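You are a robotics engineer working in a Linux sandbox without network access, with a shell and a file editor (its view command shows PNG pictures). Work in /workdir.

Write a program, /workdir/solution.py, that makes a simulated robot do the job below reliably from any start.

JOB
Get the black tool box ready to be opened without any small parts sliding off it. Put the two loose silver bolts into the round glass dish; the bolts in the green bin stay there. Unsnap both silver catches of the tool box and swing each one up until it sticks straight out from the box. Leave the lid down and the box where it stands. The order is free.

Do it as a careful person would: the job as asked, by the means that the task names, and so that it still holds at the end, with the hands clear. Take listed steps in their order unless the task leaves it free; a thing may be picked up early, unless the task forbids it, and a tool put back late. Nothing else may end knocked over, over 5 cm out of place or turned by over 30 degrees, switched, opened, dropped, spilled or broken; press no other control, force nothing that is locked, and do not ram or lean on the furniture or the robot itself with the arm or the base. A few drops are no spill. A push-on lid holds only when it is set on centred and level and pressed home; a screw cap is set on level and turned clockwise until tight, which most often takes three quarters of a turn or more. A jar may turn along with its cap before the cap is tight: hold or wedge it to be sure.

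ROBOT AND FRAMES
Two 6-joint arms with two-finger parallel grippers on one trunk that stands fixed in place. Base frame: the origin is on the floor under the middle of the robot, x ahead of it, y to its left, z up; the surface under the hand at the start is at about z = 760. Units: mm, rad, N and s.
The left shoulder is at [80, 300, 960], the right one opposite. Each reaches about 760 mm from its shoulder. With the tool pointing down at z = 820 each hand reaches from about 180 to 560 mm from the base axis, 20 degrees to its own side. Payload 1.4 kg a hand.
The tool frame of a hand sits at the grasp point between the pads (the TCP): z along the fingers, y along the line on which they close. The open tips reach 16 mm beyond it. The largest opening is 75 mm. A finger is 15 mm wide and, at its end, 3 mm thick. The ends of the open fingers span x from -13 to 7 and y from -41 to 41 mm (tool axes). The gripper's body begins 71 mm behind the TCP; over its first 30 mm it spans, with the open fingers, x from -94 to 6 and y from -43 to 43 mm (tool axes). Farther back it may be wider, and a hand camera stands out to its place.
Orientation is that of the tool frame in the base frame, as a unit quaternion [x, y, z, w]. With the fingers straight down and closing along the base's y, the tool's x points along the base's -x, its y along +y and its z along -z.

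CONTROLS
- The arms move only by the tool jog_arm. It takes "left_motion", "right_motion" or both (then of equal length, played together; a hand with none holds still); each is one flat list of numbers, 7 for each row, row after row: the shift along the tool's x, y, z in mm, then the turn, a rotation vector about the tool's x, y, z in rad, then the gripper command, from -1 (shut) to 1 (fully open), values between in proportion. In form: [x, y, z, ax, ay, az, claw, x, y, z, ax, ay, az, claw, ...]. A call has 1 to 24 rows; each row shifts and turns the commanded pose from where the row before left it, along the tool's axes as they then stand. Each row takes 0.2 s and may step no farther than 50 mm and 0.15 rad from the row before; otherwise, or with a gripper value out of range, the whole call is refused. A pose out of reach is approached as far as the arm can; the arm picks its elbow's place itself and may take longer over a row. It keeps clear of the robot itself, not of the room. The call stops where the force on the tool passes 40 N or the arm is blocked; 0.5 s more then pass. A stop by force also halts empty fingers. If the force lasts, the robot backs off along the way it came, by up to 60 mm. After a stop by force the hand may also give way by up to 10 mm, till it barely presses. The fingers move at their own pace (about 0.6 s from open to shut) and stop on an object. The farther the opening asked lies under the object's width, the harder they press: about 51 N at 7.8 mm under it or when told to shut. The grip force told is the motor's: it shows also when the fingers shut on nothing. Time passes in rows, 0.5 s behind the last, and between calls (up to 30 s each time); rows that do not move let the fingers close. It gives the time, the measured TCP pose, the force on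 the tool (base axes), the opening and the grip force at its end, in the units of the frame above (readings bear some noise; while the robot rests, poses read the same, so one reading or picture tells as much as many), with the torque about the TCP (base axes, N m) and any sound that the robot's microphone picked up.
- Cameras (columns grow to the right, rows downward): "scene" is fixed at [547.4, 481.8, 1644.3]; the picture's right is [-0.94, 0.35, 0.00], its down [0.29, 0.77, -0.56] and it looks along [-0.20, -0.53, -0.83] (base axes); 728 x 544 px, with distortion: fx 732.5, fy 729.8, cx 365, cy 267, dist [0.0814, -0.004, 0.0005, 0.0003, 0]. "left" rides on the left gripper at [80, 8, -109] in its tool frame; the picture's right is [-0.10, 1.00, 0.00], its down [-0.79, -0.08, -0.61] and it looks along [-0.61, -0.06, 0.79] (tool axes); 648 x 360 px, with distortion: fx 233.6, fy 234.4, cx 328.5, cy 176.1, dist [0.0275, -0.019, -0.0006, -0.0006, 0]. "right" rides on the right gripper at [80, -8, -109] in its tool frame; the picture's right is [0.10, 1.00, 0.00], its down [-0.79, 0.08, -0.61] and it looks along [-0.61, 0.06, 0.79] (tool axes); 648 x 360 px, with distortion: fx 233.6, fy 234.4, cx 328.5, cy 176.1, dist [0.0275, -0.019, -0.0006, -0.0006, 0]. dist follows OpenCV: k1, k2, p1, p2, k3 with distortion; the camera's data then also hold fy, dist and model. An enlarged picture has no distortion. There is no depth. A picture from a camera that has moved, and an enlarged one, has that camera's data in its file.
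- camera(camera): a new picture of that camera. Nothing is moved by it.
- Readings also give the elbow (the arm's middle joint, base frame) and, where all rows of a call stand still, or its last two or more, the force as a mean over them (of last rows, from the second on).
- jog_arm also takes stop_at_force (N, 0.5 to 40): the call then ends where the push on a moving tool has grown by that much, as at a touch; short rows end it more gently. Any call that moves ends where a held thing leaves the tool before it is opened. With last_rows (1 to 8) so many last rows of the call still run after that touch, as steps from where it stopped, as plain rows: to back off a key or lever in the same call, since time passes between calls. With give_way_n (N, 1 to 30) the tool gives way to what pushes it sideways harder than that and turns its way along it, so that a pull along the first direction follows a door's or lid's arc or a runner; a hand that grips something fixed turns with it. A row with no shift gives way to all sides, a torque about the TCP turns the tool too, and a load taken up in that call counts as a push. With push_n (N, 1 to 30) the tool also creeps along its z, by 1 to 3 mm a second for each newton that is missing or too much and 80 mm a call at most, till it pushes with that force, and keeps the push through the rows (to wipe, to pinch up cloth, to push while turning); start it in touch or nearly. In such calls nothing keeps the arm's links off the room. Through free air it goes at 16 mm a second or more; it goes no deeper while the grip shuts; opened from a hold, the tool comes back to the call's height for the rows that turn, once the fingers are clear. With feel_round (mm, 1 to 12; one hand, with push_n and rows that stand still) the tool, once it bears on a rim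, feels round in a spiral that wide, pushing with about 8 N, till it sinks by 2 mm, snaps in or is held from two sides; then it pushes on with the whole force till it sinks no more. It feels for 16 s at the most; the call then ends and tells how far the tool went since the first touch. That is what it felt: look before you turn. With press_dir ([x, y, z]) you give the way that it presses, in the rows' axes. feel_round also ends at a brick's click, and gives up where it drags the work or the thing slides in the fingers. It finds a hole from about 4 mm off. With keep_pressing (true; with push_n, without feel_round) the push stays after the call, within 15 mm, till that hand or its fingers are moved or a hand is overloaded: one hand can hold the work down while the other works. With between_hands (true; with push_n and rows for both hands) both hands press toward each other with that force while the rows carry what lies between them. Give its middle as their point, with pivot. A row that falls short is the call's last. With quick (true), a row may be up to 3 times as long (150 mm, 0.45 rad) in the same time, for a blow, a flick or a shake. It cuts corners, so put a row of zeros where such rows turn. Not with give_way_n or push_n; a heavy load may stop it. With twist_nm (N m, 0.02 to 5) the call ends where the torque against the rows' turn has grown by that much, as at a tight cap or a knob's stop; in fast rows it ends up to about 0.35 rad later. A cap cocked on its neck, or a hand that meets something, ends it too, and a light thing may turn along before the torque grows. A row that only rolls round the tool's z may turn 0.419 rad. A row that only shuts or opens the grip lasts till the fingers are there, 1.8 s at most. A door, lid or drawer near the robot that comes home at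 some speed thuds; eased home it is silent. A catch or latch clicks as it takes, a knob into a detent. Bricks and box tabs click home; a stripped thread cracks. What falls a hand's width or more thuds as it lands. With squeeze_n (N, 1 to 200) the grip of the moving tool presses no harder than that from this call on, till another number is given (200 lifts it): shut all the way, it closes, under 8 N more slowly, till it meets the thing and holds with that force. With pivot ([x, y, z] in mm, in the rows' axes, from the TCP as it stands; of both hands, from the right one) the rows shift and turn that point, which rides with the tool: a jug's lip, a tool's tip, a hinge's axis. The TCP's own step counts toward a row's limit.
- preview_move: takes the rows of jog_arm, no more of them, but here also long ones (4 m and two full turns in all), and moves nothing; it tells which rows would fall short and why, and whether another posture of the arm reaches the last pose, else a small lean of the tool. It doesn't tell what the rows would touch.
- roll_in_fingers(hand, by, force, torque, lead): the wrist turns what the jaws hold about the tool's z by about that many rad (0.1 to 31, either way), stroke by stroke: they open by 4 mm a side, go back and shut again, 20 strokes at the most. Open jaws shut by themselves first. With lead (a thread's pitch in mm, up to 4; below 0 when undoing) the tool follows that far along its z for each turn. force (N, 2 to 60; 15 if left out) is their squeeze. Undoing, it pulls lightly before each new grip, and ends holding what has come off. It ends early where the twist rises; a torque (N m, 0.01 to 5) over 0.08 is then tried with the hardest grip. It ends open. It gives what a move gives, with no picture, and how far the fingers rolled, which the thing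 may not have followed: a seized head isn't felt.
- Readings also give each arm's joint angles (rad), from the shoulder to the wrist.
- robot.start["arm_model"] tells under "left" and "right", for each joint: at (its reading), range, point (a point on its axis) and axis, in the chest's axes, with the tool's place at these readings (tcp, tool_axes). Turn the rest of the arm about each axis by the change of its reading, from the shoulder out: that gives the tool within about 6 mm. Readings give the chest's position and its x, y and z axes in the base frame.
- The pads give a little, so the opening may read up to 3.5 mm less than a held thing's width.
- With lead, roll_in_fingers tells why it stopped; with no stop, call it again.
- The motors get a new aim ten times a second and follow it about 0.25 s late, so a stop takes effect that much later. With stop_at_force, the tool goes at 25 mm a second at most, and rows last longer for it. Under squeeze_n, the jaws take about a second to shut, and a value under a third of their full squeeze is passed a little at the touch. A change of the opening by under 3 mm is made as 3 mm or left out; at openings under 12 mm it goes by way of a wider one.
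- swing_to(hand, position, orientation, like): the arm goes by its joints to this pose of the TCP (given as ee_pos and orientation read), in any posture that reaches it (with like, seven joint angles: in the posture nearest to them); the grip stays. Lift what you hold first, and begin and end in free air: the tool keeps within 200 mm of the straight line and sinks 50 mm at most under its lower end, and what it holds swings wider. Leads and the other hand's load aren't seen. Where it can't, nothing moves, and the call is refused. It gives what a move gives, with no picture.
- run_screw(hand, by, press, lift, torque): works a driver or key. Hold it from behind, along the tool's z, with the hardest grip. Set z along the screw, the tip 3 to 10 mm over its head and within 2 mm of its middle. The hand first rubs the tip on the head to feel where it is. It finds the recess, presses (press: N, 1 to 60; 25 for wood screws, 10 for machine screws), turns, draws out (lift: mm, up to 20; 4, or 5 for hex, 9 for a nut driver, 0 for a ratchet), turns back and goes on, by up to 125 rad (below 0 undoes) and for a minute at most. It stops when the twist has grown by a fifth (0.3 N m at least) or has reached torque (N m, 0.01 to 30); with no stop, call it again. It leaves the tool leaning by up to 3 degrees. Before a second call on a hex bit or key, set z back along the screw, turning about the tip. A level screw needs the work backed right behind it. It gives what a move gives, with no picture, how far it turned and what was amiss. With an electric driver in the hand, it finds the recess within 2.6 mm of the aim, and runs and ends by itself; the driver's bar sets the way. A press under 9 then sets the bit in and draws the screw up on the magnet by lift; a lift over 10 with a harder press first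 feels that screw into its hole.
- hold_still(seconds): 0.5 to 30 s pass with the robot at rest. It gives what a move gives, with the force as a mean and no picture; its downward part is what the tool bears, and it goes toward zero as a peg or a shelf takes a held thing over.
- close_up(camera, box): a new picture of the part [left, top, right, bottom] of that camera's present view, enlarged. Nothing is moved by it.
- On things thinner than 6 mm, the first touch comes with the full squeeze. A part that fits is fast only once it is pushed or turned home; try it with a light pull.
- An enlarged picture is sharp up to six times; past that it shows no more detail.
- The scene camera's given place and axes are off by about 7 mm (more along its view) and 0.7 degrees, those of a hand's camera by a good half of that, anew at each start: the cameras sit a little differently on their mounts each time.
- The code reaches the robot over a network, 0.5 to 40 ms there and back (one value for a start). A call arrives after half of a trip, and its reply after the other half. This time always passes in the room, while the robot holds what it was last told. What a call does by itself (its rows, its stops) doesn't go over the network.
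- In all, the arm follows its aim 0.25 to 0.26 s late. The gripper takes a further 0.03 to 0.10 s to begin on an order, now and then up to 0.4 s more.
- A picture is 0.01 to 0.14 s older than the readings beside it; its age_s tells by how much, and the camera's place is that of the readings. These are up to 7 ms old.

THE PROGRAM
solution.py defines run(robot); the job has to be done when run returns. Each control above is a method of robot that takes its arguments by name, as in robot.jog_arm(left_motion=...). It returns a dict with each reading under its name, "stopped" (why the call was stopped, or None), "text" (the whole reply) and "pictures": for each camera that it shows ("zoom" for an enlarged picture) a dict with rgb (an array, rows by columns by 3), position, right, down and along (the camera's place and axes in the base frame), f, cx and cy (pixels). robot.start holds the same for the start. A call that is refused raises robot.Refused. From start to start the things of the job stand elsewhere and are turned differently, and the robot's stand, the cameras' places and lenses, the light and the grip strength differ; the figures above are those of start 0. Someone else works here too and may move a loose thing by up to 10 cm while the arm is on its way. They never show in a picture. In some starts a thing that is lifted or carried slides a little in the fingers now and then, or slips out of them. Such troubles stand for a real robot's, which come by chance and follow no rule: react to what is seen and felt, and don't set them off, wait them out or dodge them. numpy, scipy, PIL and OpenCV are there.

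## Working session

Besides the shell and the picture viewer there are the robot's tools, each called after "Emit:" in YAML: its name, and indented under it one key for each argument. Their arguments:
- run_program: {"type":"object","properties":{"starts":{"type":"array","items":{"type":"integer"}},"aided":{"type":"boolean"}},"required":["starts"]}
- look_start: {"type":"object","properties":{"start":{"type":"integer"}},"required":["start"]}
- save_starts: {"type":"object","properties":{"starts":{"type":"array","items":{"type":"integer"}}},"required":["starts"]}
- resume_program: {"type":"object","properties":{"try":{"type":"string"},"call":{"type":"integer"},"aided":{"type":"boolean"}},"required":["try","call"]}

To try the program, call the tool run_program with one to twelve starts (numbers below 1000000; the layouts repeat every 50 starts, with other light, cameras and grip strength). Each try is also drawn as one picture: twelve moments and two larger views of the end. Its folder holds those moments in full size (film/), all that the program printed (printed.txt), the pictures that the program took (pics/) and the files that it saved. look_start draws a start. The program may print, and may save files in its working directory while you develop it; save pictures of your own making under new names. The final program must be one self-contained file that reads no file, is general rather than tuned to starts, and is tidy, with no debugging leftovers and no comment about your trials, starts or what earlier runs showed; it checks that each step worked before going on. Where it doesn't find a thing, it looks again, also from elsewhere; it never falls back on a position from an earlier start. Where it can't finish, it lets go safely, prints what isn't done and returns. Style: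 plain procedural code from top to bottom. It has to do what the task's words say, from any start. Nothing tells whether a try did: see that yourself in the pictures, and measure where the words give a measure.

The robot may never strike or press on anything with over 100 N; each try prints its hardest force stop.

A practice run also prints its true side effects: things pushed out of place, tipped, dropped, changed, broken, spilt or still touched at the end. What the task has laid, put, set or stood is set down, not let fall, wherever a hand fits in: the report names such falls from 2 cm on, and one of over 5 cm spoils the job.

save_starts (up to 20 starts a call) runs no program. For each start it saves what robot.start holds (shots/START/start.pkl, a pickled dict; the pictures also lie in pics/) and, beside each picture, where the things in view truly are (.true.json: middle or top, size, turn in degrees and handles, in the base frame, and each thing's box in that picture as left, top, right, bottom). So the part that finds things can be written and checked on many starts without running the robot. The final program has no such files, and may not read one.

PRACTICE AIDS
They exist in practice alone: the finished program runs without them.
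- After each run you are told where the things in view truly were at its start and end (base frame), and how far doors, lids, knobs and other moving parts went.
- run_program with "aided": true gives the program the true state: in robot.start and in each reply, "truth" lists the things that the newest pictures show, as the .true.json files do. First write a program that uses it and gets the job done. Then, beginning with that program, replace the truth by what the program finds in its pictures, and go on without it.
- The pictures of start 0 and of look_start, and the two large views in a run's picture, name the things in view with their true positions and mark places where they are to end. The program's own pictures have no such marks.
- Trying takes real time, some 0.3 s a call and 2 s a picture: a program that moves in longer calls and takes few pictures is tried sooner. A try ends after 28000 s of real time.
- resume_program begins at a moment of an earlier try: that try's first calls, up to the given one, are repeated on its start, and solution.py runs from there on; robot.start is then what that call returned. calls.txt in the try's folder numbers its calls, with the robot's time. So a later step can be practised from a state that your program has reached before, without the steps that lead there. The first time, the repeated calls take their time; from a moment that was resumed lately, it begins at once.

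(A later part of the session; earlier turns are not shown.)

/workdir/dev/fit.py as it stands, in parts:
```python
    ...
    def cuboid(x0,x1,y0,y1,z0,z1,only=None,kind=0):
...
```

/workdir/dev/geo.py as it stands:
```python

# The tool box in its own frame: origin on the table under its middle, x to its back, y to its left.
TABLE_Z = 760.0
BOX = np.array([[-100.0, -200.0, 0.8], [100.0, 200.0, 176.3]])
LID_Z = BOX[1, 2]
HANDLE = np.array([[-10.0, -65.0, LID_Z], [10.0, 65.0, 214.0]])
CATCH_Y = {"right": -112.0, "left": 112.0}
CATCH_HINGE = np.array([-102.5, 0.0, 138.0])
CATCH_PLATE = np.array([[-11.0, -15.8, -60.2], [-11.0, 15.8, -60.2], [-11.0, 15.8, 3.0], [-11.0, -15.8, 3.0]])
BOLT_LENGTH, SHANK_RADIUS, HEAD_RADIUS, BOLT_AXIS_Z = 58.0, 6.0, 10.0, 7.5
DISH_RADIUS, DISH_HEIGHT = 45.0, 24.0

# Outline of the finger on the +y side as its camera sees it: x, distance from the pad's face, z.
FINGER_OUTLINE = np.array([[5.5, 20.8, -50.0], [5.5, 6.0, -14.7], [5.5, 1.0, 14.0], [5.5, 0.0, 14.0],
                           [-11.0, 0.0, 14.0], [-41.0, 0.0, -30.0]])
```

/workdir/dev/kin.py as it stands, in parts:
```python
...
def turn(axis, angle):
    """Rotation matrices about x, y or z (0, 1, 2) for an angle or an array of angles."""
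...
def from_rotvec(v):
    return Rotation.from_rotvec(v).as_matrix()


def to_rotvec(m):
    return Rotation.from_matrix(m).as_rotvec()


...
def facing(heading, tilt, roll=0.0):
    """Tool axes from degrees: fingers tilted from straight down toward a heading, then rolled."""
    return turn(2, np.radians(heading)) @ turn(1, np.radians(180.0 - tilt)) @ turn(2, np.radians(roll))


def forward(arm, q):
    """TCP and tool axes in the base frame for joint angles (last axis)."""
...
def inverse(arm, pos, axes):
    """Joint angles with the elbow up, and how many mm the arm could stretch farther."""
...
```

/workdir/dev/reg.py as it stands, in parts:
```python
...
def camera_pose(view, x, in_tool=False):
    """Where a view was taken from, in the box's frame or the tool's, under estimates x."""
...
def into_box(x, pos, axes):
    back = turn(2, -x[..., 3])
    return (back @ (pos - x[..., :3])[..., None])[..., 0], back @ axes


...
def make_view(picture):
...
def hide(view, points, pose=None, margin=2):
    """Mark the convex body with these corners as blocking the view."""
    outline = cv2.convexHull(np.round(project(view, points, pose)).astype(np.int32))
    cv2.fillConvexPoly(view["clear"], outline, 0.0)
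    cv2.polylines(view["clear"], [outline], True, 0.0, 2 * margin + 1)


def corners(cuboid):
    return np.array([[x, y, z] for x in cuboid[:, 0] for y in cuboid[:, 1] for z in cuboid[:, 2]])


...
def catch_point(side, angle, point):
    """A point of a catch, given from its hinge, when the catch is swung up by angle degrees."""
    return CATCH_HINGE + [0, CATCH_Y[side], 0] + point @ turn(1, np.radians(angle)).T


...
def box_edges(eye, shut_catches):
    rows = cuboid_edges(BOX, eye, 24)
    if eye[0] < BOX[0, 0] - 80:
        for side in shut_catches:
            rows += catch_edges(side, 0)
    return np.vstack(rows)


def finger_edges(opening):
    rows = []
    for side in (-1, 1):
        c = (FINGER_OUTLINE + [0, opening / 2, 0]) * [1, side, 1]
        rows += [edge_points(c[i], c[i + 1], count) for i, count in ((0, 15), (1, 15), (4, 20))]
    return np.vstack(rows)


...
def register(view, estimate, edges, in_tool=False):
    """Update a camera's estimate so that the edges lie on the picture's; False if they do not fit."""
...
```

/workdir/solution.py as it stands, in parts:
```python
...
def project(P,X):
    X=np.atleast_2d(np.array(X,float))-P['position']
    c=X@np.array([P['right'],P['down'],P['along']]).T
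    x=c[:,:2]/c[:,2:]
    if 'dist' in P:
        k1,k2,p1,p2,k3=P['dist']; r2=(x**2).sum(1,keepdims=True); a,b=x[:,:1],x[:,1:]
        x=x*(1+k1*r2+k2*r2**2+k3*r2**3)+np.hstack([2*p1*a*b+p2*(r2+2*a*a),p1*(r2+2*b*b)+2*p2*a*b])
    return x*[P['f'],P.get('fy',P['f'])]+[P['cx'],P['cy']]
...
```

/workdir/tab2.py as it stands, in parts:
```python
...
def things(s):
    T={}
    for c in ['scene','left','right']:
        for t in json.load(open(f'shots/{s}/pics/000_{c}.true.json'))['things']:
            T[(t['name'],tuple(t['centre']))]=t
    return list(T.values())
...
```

```bash
cd /workdir; python - <<'EOF'
s=open('dev/geo.py').read()
i=s.index('FINGER_OUTLINE =')
s=s[:i]+'''FINGER_OUTLINE = np.array([[8.8, 20.7, -50.0], [8.8, 5.8, -14.8], [8.8, 0.5, 14.0], [8.8, 0.0, 14.0],
                           [-8.3, 0.0, 14.0], [-38.5, 0.0, -30.0]])

'''
open('dev/geo.py','w').write(s)
EOF
cat > dev/mot.py <<'EOF'

# ---------------------------------------------------------------- room for the hand
def finger_points():
    """Points over the surface of the +y finger, with the pad's face at y = 0."""
    rows = []
    for z in (15.5, 10, 3, -5, -13, -22, -32, -44, -57, -71, -90):
        far = np.interp(z, (-62, -30, 15.5), (-92, -40, -6))
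        thick = np.interp(z, (-71, -15, 15.5), (28, 6.5, 3))
        rows += [(x, y, z) for x in np.linspace(far, 7, int((7 - far) / 11) + 2) for y in (0, thick)]
    return np.array(rows)


FINGER = finger_points()


def hand_spheres(arm, opening):
    """Centres (tool frame) and radii of spheres that cover the fingers, the wrist and the camera."""
    fingers = [(FINGER + [0, opening / 2, 0]) * [1, side, 1] for side in (-1, 1)]
    body = [(x, y, -86, 15) for x in (-79, -56, -32, -9) for y in (-28, 0, 28)]
    body += [(-44, 0, z, 34) for z in (-115, -145)] + [(-44, 0, -175, 45), (-44, 0, -225, 50)]
    body += [(x, arm["lens"][1], -112, 9) for x in (10, 25, 40, 55)] + [(*arm["lens"], 16)]
    body = np.array(body, float)
    return np.vstack(fingers + [body[:, :3]]), np.r_[np.zeros(2 * len(FINGER)), body[:, 3]]


def cuboid_distance(points, cuboid):
    d = np.maximum(cuboid[0] - points, points - cuboid[1])
    return np.linalg.norm(np.maximum(d, 0), axis=-1) + np.minimum(d.max(-1), 0)


def bolt_axis(bolt):
    return np.array([np.cos(bolt["yaw"]), np.sin(bolt["yaw"]), 0.0])


def bolt_distance(points, bolt):
    d = points - bolt["pos"]
    along = np.clip(d @ bolt_axis(bolt), -22, 22)
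    return np.linalg.norm(d - along[..., None] * bolt_axis(bolt), axis=-1) - HEAD_RADIUS


def dish_distance(points, centre):
    ring = np.abs(np.linalg.norm(points[..., :2] - centre[:2], axis=-1) - DISH_RADIUS + 1.5) - 1.5
    return np.hypot(np.maximum(ring, 0), np.maximum(points[..., 2] - DISH_HEIGHT, 0))


def catch_cuboid(job, side):
    plate = catch_point(side, job["catches"][side], np.vstack([CATCH_PLATE, CATCH_PLATE + [10, 0, 0]]))
    return np.array([plate.min(0), plate.max(0)])


def place_points(pos, axes, points):
    return pos[..., None, :] + points @ np.swapaxes(axes, -1, -2)


def things_distance(job, points, skip=()):
    """Distance to the handle, the catches, the dish and the bolts, less what is named in skip."""
    gaps = [cuboid_distance(points, HANDLE)]
    gaps += [cuboid_distance(points, catch_cuboid(job, side)) for side in HANDS if side not in skip]
    gaps += [bolt_distance(points, bolt) for bolt in job["bolts"] if not any(bolt is s for s in skip)]
    if job["dish"] is not None:
        gaps.append(dish_distance(points, job["dish"]))
    return np.min(gaps, axis=0)


def clearance(job, arm, pos, axes, opening, skip=()):
    """The gap between the hand, with what it holds, and everything known, for poses in the box's frame."""
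    centres, radii = hand_spheres(arm, opening)
    if arm["load"] is not None:
        centres, radii = np.vstack([centres, arm["load"]]), np.r_[radii, np.full(len(arm["load"]), HEAD_RADIUS)]
    points = place_points(pos, axes, centres)
    gaps = np.minimum(np.minimum(cuboid_distance(points, BOX), points[..., 2]), things_distance(job, points, skip))
    return (gaps - radii).min(-1)


# ---------------------------------------------------------------- moving
class Stuck(Exception):
    """A step cannot be done."""


def joints(job, arm):
    """The joint readings, with the left arm's mirrored ones counted like the right arm's."""
    q = np.array(job["reading"][arm["name"] + "_joint angles"])[JOINTS]
    return q if arm["name"] == "right" else q * [-1, 1, 1, 1, -1, -1] + [0, 0, 0, 0, np.pi, 0]


def opening_of(job, arm):
    return job["reading"][arm["name"] + "_opening"]


def pose_at(arm, q):
    """The true pose of the tool in the box's frame at these joint readings."""
    return into_box(arm["x"], *forward(arm, q + arm["x"][JOINT_PART]))


def hand_pose(job, arm):
    return pose_at(arm, joints(job, arm))


def solve(arm, pos, axes, spare=3.0):
    """Joint readings that bring the tool to poses in the box's frame, and which of them can be reached."""
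    yaw = turn(2, arm["x"][3])
    true, stretch = inverse(arm, pos @ yaw.T + arm["x"][:3], yaw @ axes)
    q = true - arm["x"][JOINT_PART]
    low, high = arm["limits"][:, 0] + 0.03, arm["limits"][:, 1] - 0.03
    return q, (stretch > spare) & np.all((np.minimum(q, true) > low) & (np.maximum(q, true) < high), axis=-1)


def blend(waypoints, mm, rad):
    """Joint readings along straight joint moves through the waypoints, the first one left out."""
    steps = []
    for a, b in zip(waypoints[:-1], waypoints[1:]):
        count = 1 + int(max(np.abs(b - a) @ [700, 700, 500, 250, 170, 45] / mm, np.abs(b - a).sum() / rad))
        steps.append(a + (b - a) * np.arange(1, count + 1)[:, None] / count)
    return np.vstack(steps)


def play(job, arm, path, **options):
    """Jog through a path of joint readings; False if a call was stopped or fell short."""
    name = arm["name"]
    pos, axes = forward(arm, np.vstack([arm["aim"], path]))
    back = np.swapaxes(axes[:-1], -1, -2)
    rows = np.column_stack([(back @ np.diff(pos, axis=0)[..., None])[..., 0], to_rotvec(back @ axes[1:]),
                            np.full(len(path), arm["claw"])])
    for first in range(0, len(rows), 24):
        reading = job["robot"].jog_arm(**{name + "_motion": rows[first:first + 24].ravel().tolist()}, **options)
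        job["reading"] = reading
        if reading["stopped"] or any("out of reach" in key for key in reading):
            arm["aim"] = joints(job, arm)
            return False
    arm["aim"] = path[-1]
    return True


def set_opening(job, arm, opening, **options):
    arm["claw"] = float(np.clip(opening / 37.5 - 1, -1, 1))
    play(job, arm, arm["aim"][None], **options)


def trim(job, arm, goal, tolerance=1.0):
    """In free air, add to the command what the soft joints still lack of the goal."""
    for _ in range(4):
        arm["aim"] = joints(job, arm)
        if np.linalg.norm(forward(arm, arm["aim"])[0] - forward(arm, goal)[0]) < tolerance:
            return
        play(job, arm, blend([arm["aim"], goal], 40, 0.1))


def straight(arm, start, pos, axes, mm):
    """Joint readings along a straight line to a pose, and whether all of them can be reached."""
    pos0, axes0 = pose_at(arm, start)
    spin = to_rotvec(axes0.T @ axes)
    count = 1 + int(max(np.linalg.norm(pos - pos0) / mm, np.linalg.norm(spin) * 200 / mm, np.linalg.norm(spin) / 0.1))
    t = np.arange(1, count + 1)[:, None] / count
    path, reached = solve(arm, pos0 + (pos - pos0) * t, axes0 @ from_rotvec(spin * t), spare=0.3)
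    return path, reached.all()


def glide(job, arm, pos, axes, mm=15.0, **options):
    path, reached = straight(arm, arm["aim"], pos, axes, mm)
    return reached and play(job, arm, path, **options)


def travel(job, arm, goal, opening=None):
    """Move to a posture by the shortest way found that keeps clear of things."""
    rng = np.random.default_rng(1)
    start, width = arm["aim"], max(opening_of(job, arm), opening or 0)
    start_gap, goal_gap = clearance(job, arm, *pose_at(arm, np.array([start, goal])), width)
    routes = [[start, goal]]
    for k in range(600):
        shares = [rng.uniform(0.1, 0.9)] if k < 250 else [rng.uniform(0, 0.3), rng.uniform(0.7, 1)]
        pos, axes = pose_at(arm, start + np.outer(shares, goal - start))
        away = rng.uniform([-150, -120, -20], [10, 60, 150], (len(shares), 3)) * rng.uniform(0.2, 1.3)
        via, reached = solve(arm, pos + away, axes @ from_rotvec(rng.normal(0, 0.15, (len(shares), 3))))
        if reached.all():
            routes.append([start, *via, goal])
    routes.sort(key=lambda route: np.linalg.norm(np.diff(route, axis=0) * [4, 4, 3, 2, 1.5, 0.5], axis=1).sum())
    for margin in (22.0, 10.0):
        for route in routes:
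            pos, axes = pose_at(arm, blend(route, 40, 0.15))
            needed = np.minimum(start_gap + 0.15 * np.linalg.norm(pos - pose_at(arm, start)[0], axis=1),
                                goal_gap + 0.15 * np.linalg.norm(pos - pos[-1], axis=1))
            if np.all(clearance(job, arm, pos, axes, width) > np.minimum(margin, needed - 1.5)):
                if opening is not None:
                    arm["claw"] = opening / 37.5 - 1
                return play(job, arm, blend(route, 48, 0.145))
    raise Stuck("no clear way for the %s hand" % arm["name"])

EOF
cat > dev/see.py <<'EOF'

# ---------------------------------------------------------------- looking
def start_job(robot):
    """Find the box in the scene picture and each hand camera's place from the fingers that it sees."""
    start = robot.start
    job = {"robot": robot, "reading": start, "bolts": [], "dish": None, "catches": {side: 0.0 for side in HANDS}}
    job["scene"] = {"x": np.r_[620, 0, TABLE_Z, np.zeros(13)],
                    "cov": np.diag(np.r_[80, 130, 2, 0.15, [1e-4] * 6, 5, 5, 8, [0.009] * 3] ** 2)}
    view = make_view(start["pictures"]["scene"])
    found = register(view, job["scene"], box_edges(camera_pose(view, job["scene"]["x"])[0], HANDS))
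    box_spread = [12, 12, 2, 0.012] if found else [80, 130, 2, 0.15]
    for name in HANDS:
        model = start["arm_model"][name]
        arm = {"name": name, "claw": 1.0, "load": None, "limits": np.array(model["range"])[JOINTS],
               "root": np.add(start["chest position"], np.multiply(model["point"][0], [1, 1, 0])),
               "x": np.r_[job["scene"]["x"][BOX_PART], np.zeros(12)],
               "cov": np.diag(np.r_[box_spread, [0.015] * 3, [0.05] * 3, 3.5, 3.5, 5.5, [0.005] * 3] ** 2)}
        arm["aim"] = joints(job, arm)
        view = make_view(start["pictures"][name])
        view.update(arm=arm, q=arm["aim"])
        register(view, arm, finger_edges(opening_of(job, arm)), in_tool=True)
        arm["lens"] = camera_pose(view, np.zeros(16), in_tool=True)[0]
        job[name] = arm
    return job


def hand_view(job, arm, picture):
    """A hand camera's picture, with the gripper marked as blocking the view."""
    view = make_view(picture)
    view.update(arm=arm, q=joints(job, arm))
    pose, half = camera_pose(view, arm["x"], in_tool=True), opening_of(job, arm) / 2
    for side in (-1, 1):
        for part in ([(9, 0, 16), (9, 3, 16), (-9, 0, 16), (9, 21, -50), (9, 0, -50), (-60, 0, -50)],
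                     [(9, 21, -50), (9, 0, -50), (-60, 0, -50), (9, 34, -71), (9, 0, -90), (-94, 0, -62)]):
            hide(view, (np.array(part) + [0, half, 0]) * [1, side, 1], pose, 3)
    hide(view, corners(np.array([[-94, -70, -95], [12, 70, -68]])), pose, 3)
    return view

EOF
cat > dev/e7.py <<'EOF'
def posture(arm,target,out,height,tilt,side,roll):
    root=into_box(arm['x'],arm['root'],np.eye(3))[0]
    d=np.array(target)-root[:2]; b=np.arctan2(d[1],d[0])+np.radians(side)
    pos=np.r_[root[:2]+out*np.array([np.cos(b),np.sin(b)]),height]
    d=np.array(target)-pos[:2]
    return solve(arm,pos,facing(np.degrees(np.arctan2(d[1],d[0])),tilt,roll))
LOG=[]
def snap(job,cam,tag,box=None):
    r=job['robot'].camera(camera=cam) if box is None else job['robot'].close_up(camera=cam,box=box)
    LOG.append(dict(cam=cam,tag=tag,pic=r['pictures'][cam if box is None else 'zoom'],truth=r.get('truth'),read={k:v for k,v in job['reading'].items() if k not in('pictures','text','truth')}))
def run(robot):
    job=start_job(robot); R,L=job['right'],job['left']
    def go(arm,tag,*a,op=75):
        q,ok=posture(arm,*a)
        if not ok: print('unreach',tag,q); return
        t=time.time()
        try: r=travel(job,arm,q,op)
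        except Stuck as e: print(tag,e); return
        print(tag,r,job['reading']['t'],forward(arm,joints(job,arm))[0]-forward(arm,q)[0],'%.1f'%(time.time()-t))
        if not r: print(job['reading']['text'][:300])
        snap(job,arm['name'],tag)
    for arm,s in((L,-1),(R,1)):
        go(arm,'A',(-100,-60*s),400,150,62,8*s,0)
        go(arm,'B',(0,-40*s),390,300,38,-15*s,20*s)
        go(arm,'C',(0,-80*s),440,320,40,5*s,-15*s)
        if s==1: go(arm,'D',(-30,-340),350,310,20,0,0)
        go(arm,'E',(0,-100*s),600,250,48,0,0,op=36)
        go(arm,'F',(40,-100*s),670,240,62,0,50*s,op=30)
        go(arm,'G',(-100,-112*s),440,90,70,4*s,0,op=50)
        q,ok=solve(arm,*into_box(arm['x'],np.array([290,-330.*s,940]),facing(0,5)))
        travel(job,arm,q,75)
    v=make_view(robot.start['pictures']['scene']); u=project(v,corners(BOX)[1::2],camera_pose(v,job['scene']['x']))
    lo,hi=np.maximum(u.min(0)-15,0),np.minimum(u.max(0)+15,[728,544])
    snap(job,'scene','S'); snap(job,'scene','Z',[int(a) for a in np.r_[lo,hi]])
    pickle.dump(dict(start=robot.start,log=LOG),open('log.pkl','wb'))
EOF
cat > mk.sh <<'EOF'
#!/bin/bash
cd /workdir; (for f in "$@"; do cat dev/$f.py; done) > solution.py
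EOF
chmod +x mk.sh; ./mk.sh kin geo reg mot see dbg e7
```

```text
(no output)
```

Emit:
run_program:
  starts: [0,22]
  aided: true

```text
start 0: the program ran to its end; ended at 71 s after 27 calls; force stops 0; side effects: none; picture: runs/013_start0/film.png
truly, at the start (base frame, mm): bolt middle [552.0, -17.0, 945.0], turned 89.0 degrees; glass dish middle [486.0, -244.0, 772.0], turned 27.0 degrees; bolt middle [620.0, 53.0, 945.0], turned -141.0 degrees; right tool box catch middle [469.0, -12.0, 870.0], turned to -0.0 degrees (shut 0.0, open 100.0); left tool box catch middle [469.0, 212.0, 870.0], turned to -0.0 degrees (shut 0.0, open 100.0); debug probe middle [678.0, -254.0, 764.0], turned -90.0 degrees; tool box lid middle [579.0, 100.0, 925.0], turned to -0.0 degrees (shut 0.0, open 105.0); tool box middle [575.0, 100.0, 820.0], turned -90.0 degrees; cream debug wire middle [736.0, -169.0, 782.0]; green debug wire middle [740.0, -172.0, 785.0]; blue debug wire middle [739.0, -170.0, 780.0]; purple debug wire middle [742.0, -172.0, 778.0]; red power plug middle [780.0, -345.0, 764.0], turned -90.0 degrees; flux brush middle [669.0, -560.0, 766.0], turned -90.0 degrees; orange jumper wire middle [759.0, -99.0, 849.0]; pink jumper wire middle [779.0, -73.0, 859.0]
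truly, at the end (base frame, mm): bolt middle [552.0, -17.0, 945.0], turned 89.0 degrees; glass dish middle [486.0, -244.0, 772.0], turned 27.0 degrees; bolt middle [620.0, 53.0, 945.0], turned -141.0 degrees; right tool box catch middle [469.0, -12.0, 870.0], turned to -0.0 degrees (shut 0.0, open 100.0); left tool box catch middle [469.0, 212.0, 870.0], turned to -0.0 degrees (shut 0.0, open 100.0); tool box lid middle [579.0, 100.0, 925.0], turned to -0.0 degrees (shut 0.0, open 105.0); tool box middle [575.0, 100.0, 820.0], turned -90.0 degrees; debug probe middle [678.0, -254.0, 764.0], turned -90.0 degrees
truly, parts that move: right tool box catch turns from 0 (shut) to 100 (open) degrees: -0 at the start, -0 to -0 on the way, -0 at the end; left tool box catch turns from 0 (shut) to 100 (open) degrees: -0 at the start, -0 to -0 on the way, -0 at the end; tool box lid turns from 0 (shut) to 105 (open) degrees: -0 at the start, -0 to -0 on the way, -0 at the end; lamp shade turns from 0 (shut) to 40 (open) degrees: 0 at the start, 0 to 0 on the way, 0 at the end
A True 7.0 [ 0.45  2.72 -1.01] 8.9
B True 16.2 [-0.14  0.91 -2.04] 11.3
C True 20.5 [-3.58  2.54  0.62] 4.6
unreach E [-0.19  1.25  0.24  2.49  1.57  3.14]
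unreach F [-0.22  1.36  0.24  2.62  1.61  2.25]
unreach G [-0.53  1.52  0.24  2.41  0.74 -2.73]
A True 35.9 [ 1.51  0.43 -3.47] 10.6
B True 44.5 [-0.78  0.88 -0.71] 13.3
C True 48.1 [-2.94 -1.96 -0.16] 4.7
D True 51.4 [ 3.26 -0.7  -4.63] 2.9
unreach E [ 0.53  1.25  0.24  2.49  1.57 -3.14]
unreach F [ 0.53  1.36  0.24  2.62  1.53 -2.25]
G True 61.8 [1.68 1.3  3.98] 11.3

start 22: the program ran to its end; ended at 95 s after 38 calls; force stops 0; side effects: none; picture: runs/013_start22/film.png
truly, at the start (base frame, mm): bolt middle [757.0, 13.0, 945.0], turned 31.0 degrees; glass dish middle [592.0, -250.0, 772.0], turned 36.0 degrees; bolt middle [620.0, -71.0, 945.0], turned 62.0 degrees; right tool box catch middle [569.0, -12.0, 870.0], turned to -0.0 degrees (shut 0.0, open 100.0); left tool box catch middle [569.0, 212.0, 870.0], turned to -0.0 degrees (shut 0.0, open 100.0); tool box lid middle [679.0, 100.0, 925.0], turned to -0.0 degrees (shut 0.0, open 105.0); tool box middle [675.0, 100.0, 820.0], turned -90.0 degrees; debug probe middle [778.0, -254.0, 764.0], turned -90.0 degrees
truly, at the end (base frame, mm): bolt middle [757.0, 13.0, 945.0], turned 31.0 degrees; glass dish middle [592.0, -250.0, 772.0], turned 36.0 degrees; bolt middle [620.0, -71.0, 945.0], turned 62.0 degrees; right tool box catch middle [569.0, -12.0, 870.0], turned to -0.0 degrees (shut 0.0, open 100.0); left tool box catch middle [569.0, 212.0, 870.0], turned to -0.0 degrees (shut 0.0, open 100.0)
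truly, parts that move: right tool box catch turns from 0 (shut) to 100 (open) degrees: -0 at the start, -0 to -0 on the way, -0 at the end; left tool box catch turns from 0 (shut) to 100 (open) degrees: -0 at the start, -0 to -0 on the way, -0 at the end; tool box lid turns from 0 (shut) to 105 (open) degrees: -0 at the start, -0 to -0 on the way, -0 at the end; lamp shade turns from 0 (shut) to 40 (open) degrees: 0 at the start, 0 to 0 on the way, 0 at the end
A True 8.3 [ 0.13  0.58 -3.96] 12.0
B True 16.5 [-0.55 -1.01 -0.83] 9.1
C True 20.0 [-1.88  1.66  1.3 ] 3.9
E True 24.3 [-4.3  -0.88  2.35] 5.3
F True 27.3 [-1.62 -2.38  8.07] 2.7
G True 38.3 [ 1.7  -0.33  2.57] 17.1
A True 54.6 [-0.31 -0.89 -3.54] 10.5
B True 62.8 [-0.8   0.18 -1.31] 7.9
C True 66.2 [-0.25 -0.1   0.77] 3.8
D True 69.3 [ 1.81 -0.34 -3.3 ] 3.1
E True 74.3 [-0.86 -0.16  2.19] 4.6
F True 77.4 [-2.22  2.16  7.77] 4.4
G True 86.4 [ 0.23 -0.12 -2.59] 10.1
```

```bash
cd /workdir; python - <<'EOF'
s=open('dev/mot.py').read()
i=s.index('def blend'); j=s.index('def play')
s=s[:i]+'''def blend(arm, waypoints, mm, rad):
    """Joint readings along straight joint moves through the waypoints, the first one left out."""
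    steps = []
    for a, b in zip(waypoints[:-1], waypoints[1:]):
        pos, axes = forward(arm, np.linspace(a, b, 9))
        spin = np.linalg.norm(to_rotvec(np.swapaxes(axes[:-1], 1, 2) @ axes[1:]), axis=1)
        count = 1 + int(8 * max(np.linalg.norm(np.diff(pos, axis=0), axis=1).max() / mm, spin.max() / rad))
        steps.append(np.linspace(a, b, count + 1)[1:])
    return np.vstack(steps)


'''+s[j:]
s=s.replace('blend([arm["aim"], goal], 40, 0.1)','blend(arm, [arm["aim"], goal], 30, 0.1)').replace('blend(route, 40, 0.15)','blend(arm, route, 15, 0.08)').replace('blend(route, 48, 0.145)','blend(arm, route, 40, 0.135)')
open('dev/mot.py','w').write(s)
s=open('dev/e7.py').read()
s=s.replace("    d=np.array(target)-pos[:2]\n","    if out<450 and tilt<65: d=np.array(target)-pos[:2]\n").replace("go(arm,'G',(-100,-112*s),440,90,70,4*s,0,op=50)","q,ok=solve(arm,np.array([-175,-112.*s,90]),facing(0,70)); travel(job,arm,q,50); snap(job,arm['name'],'G')")
open('dev/e7.py','w').write(s)
EOF
./mk.sh kin geo reg mot see dbg e7
```

```text
(no output)
```

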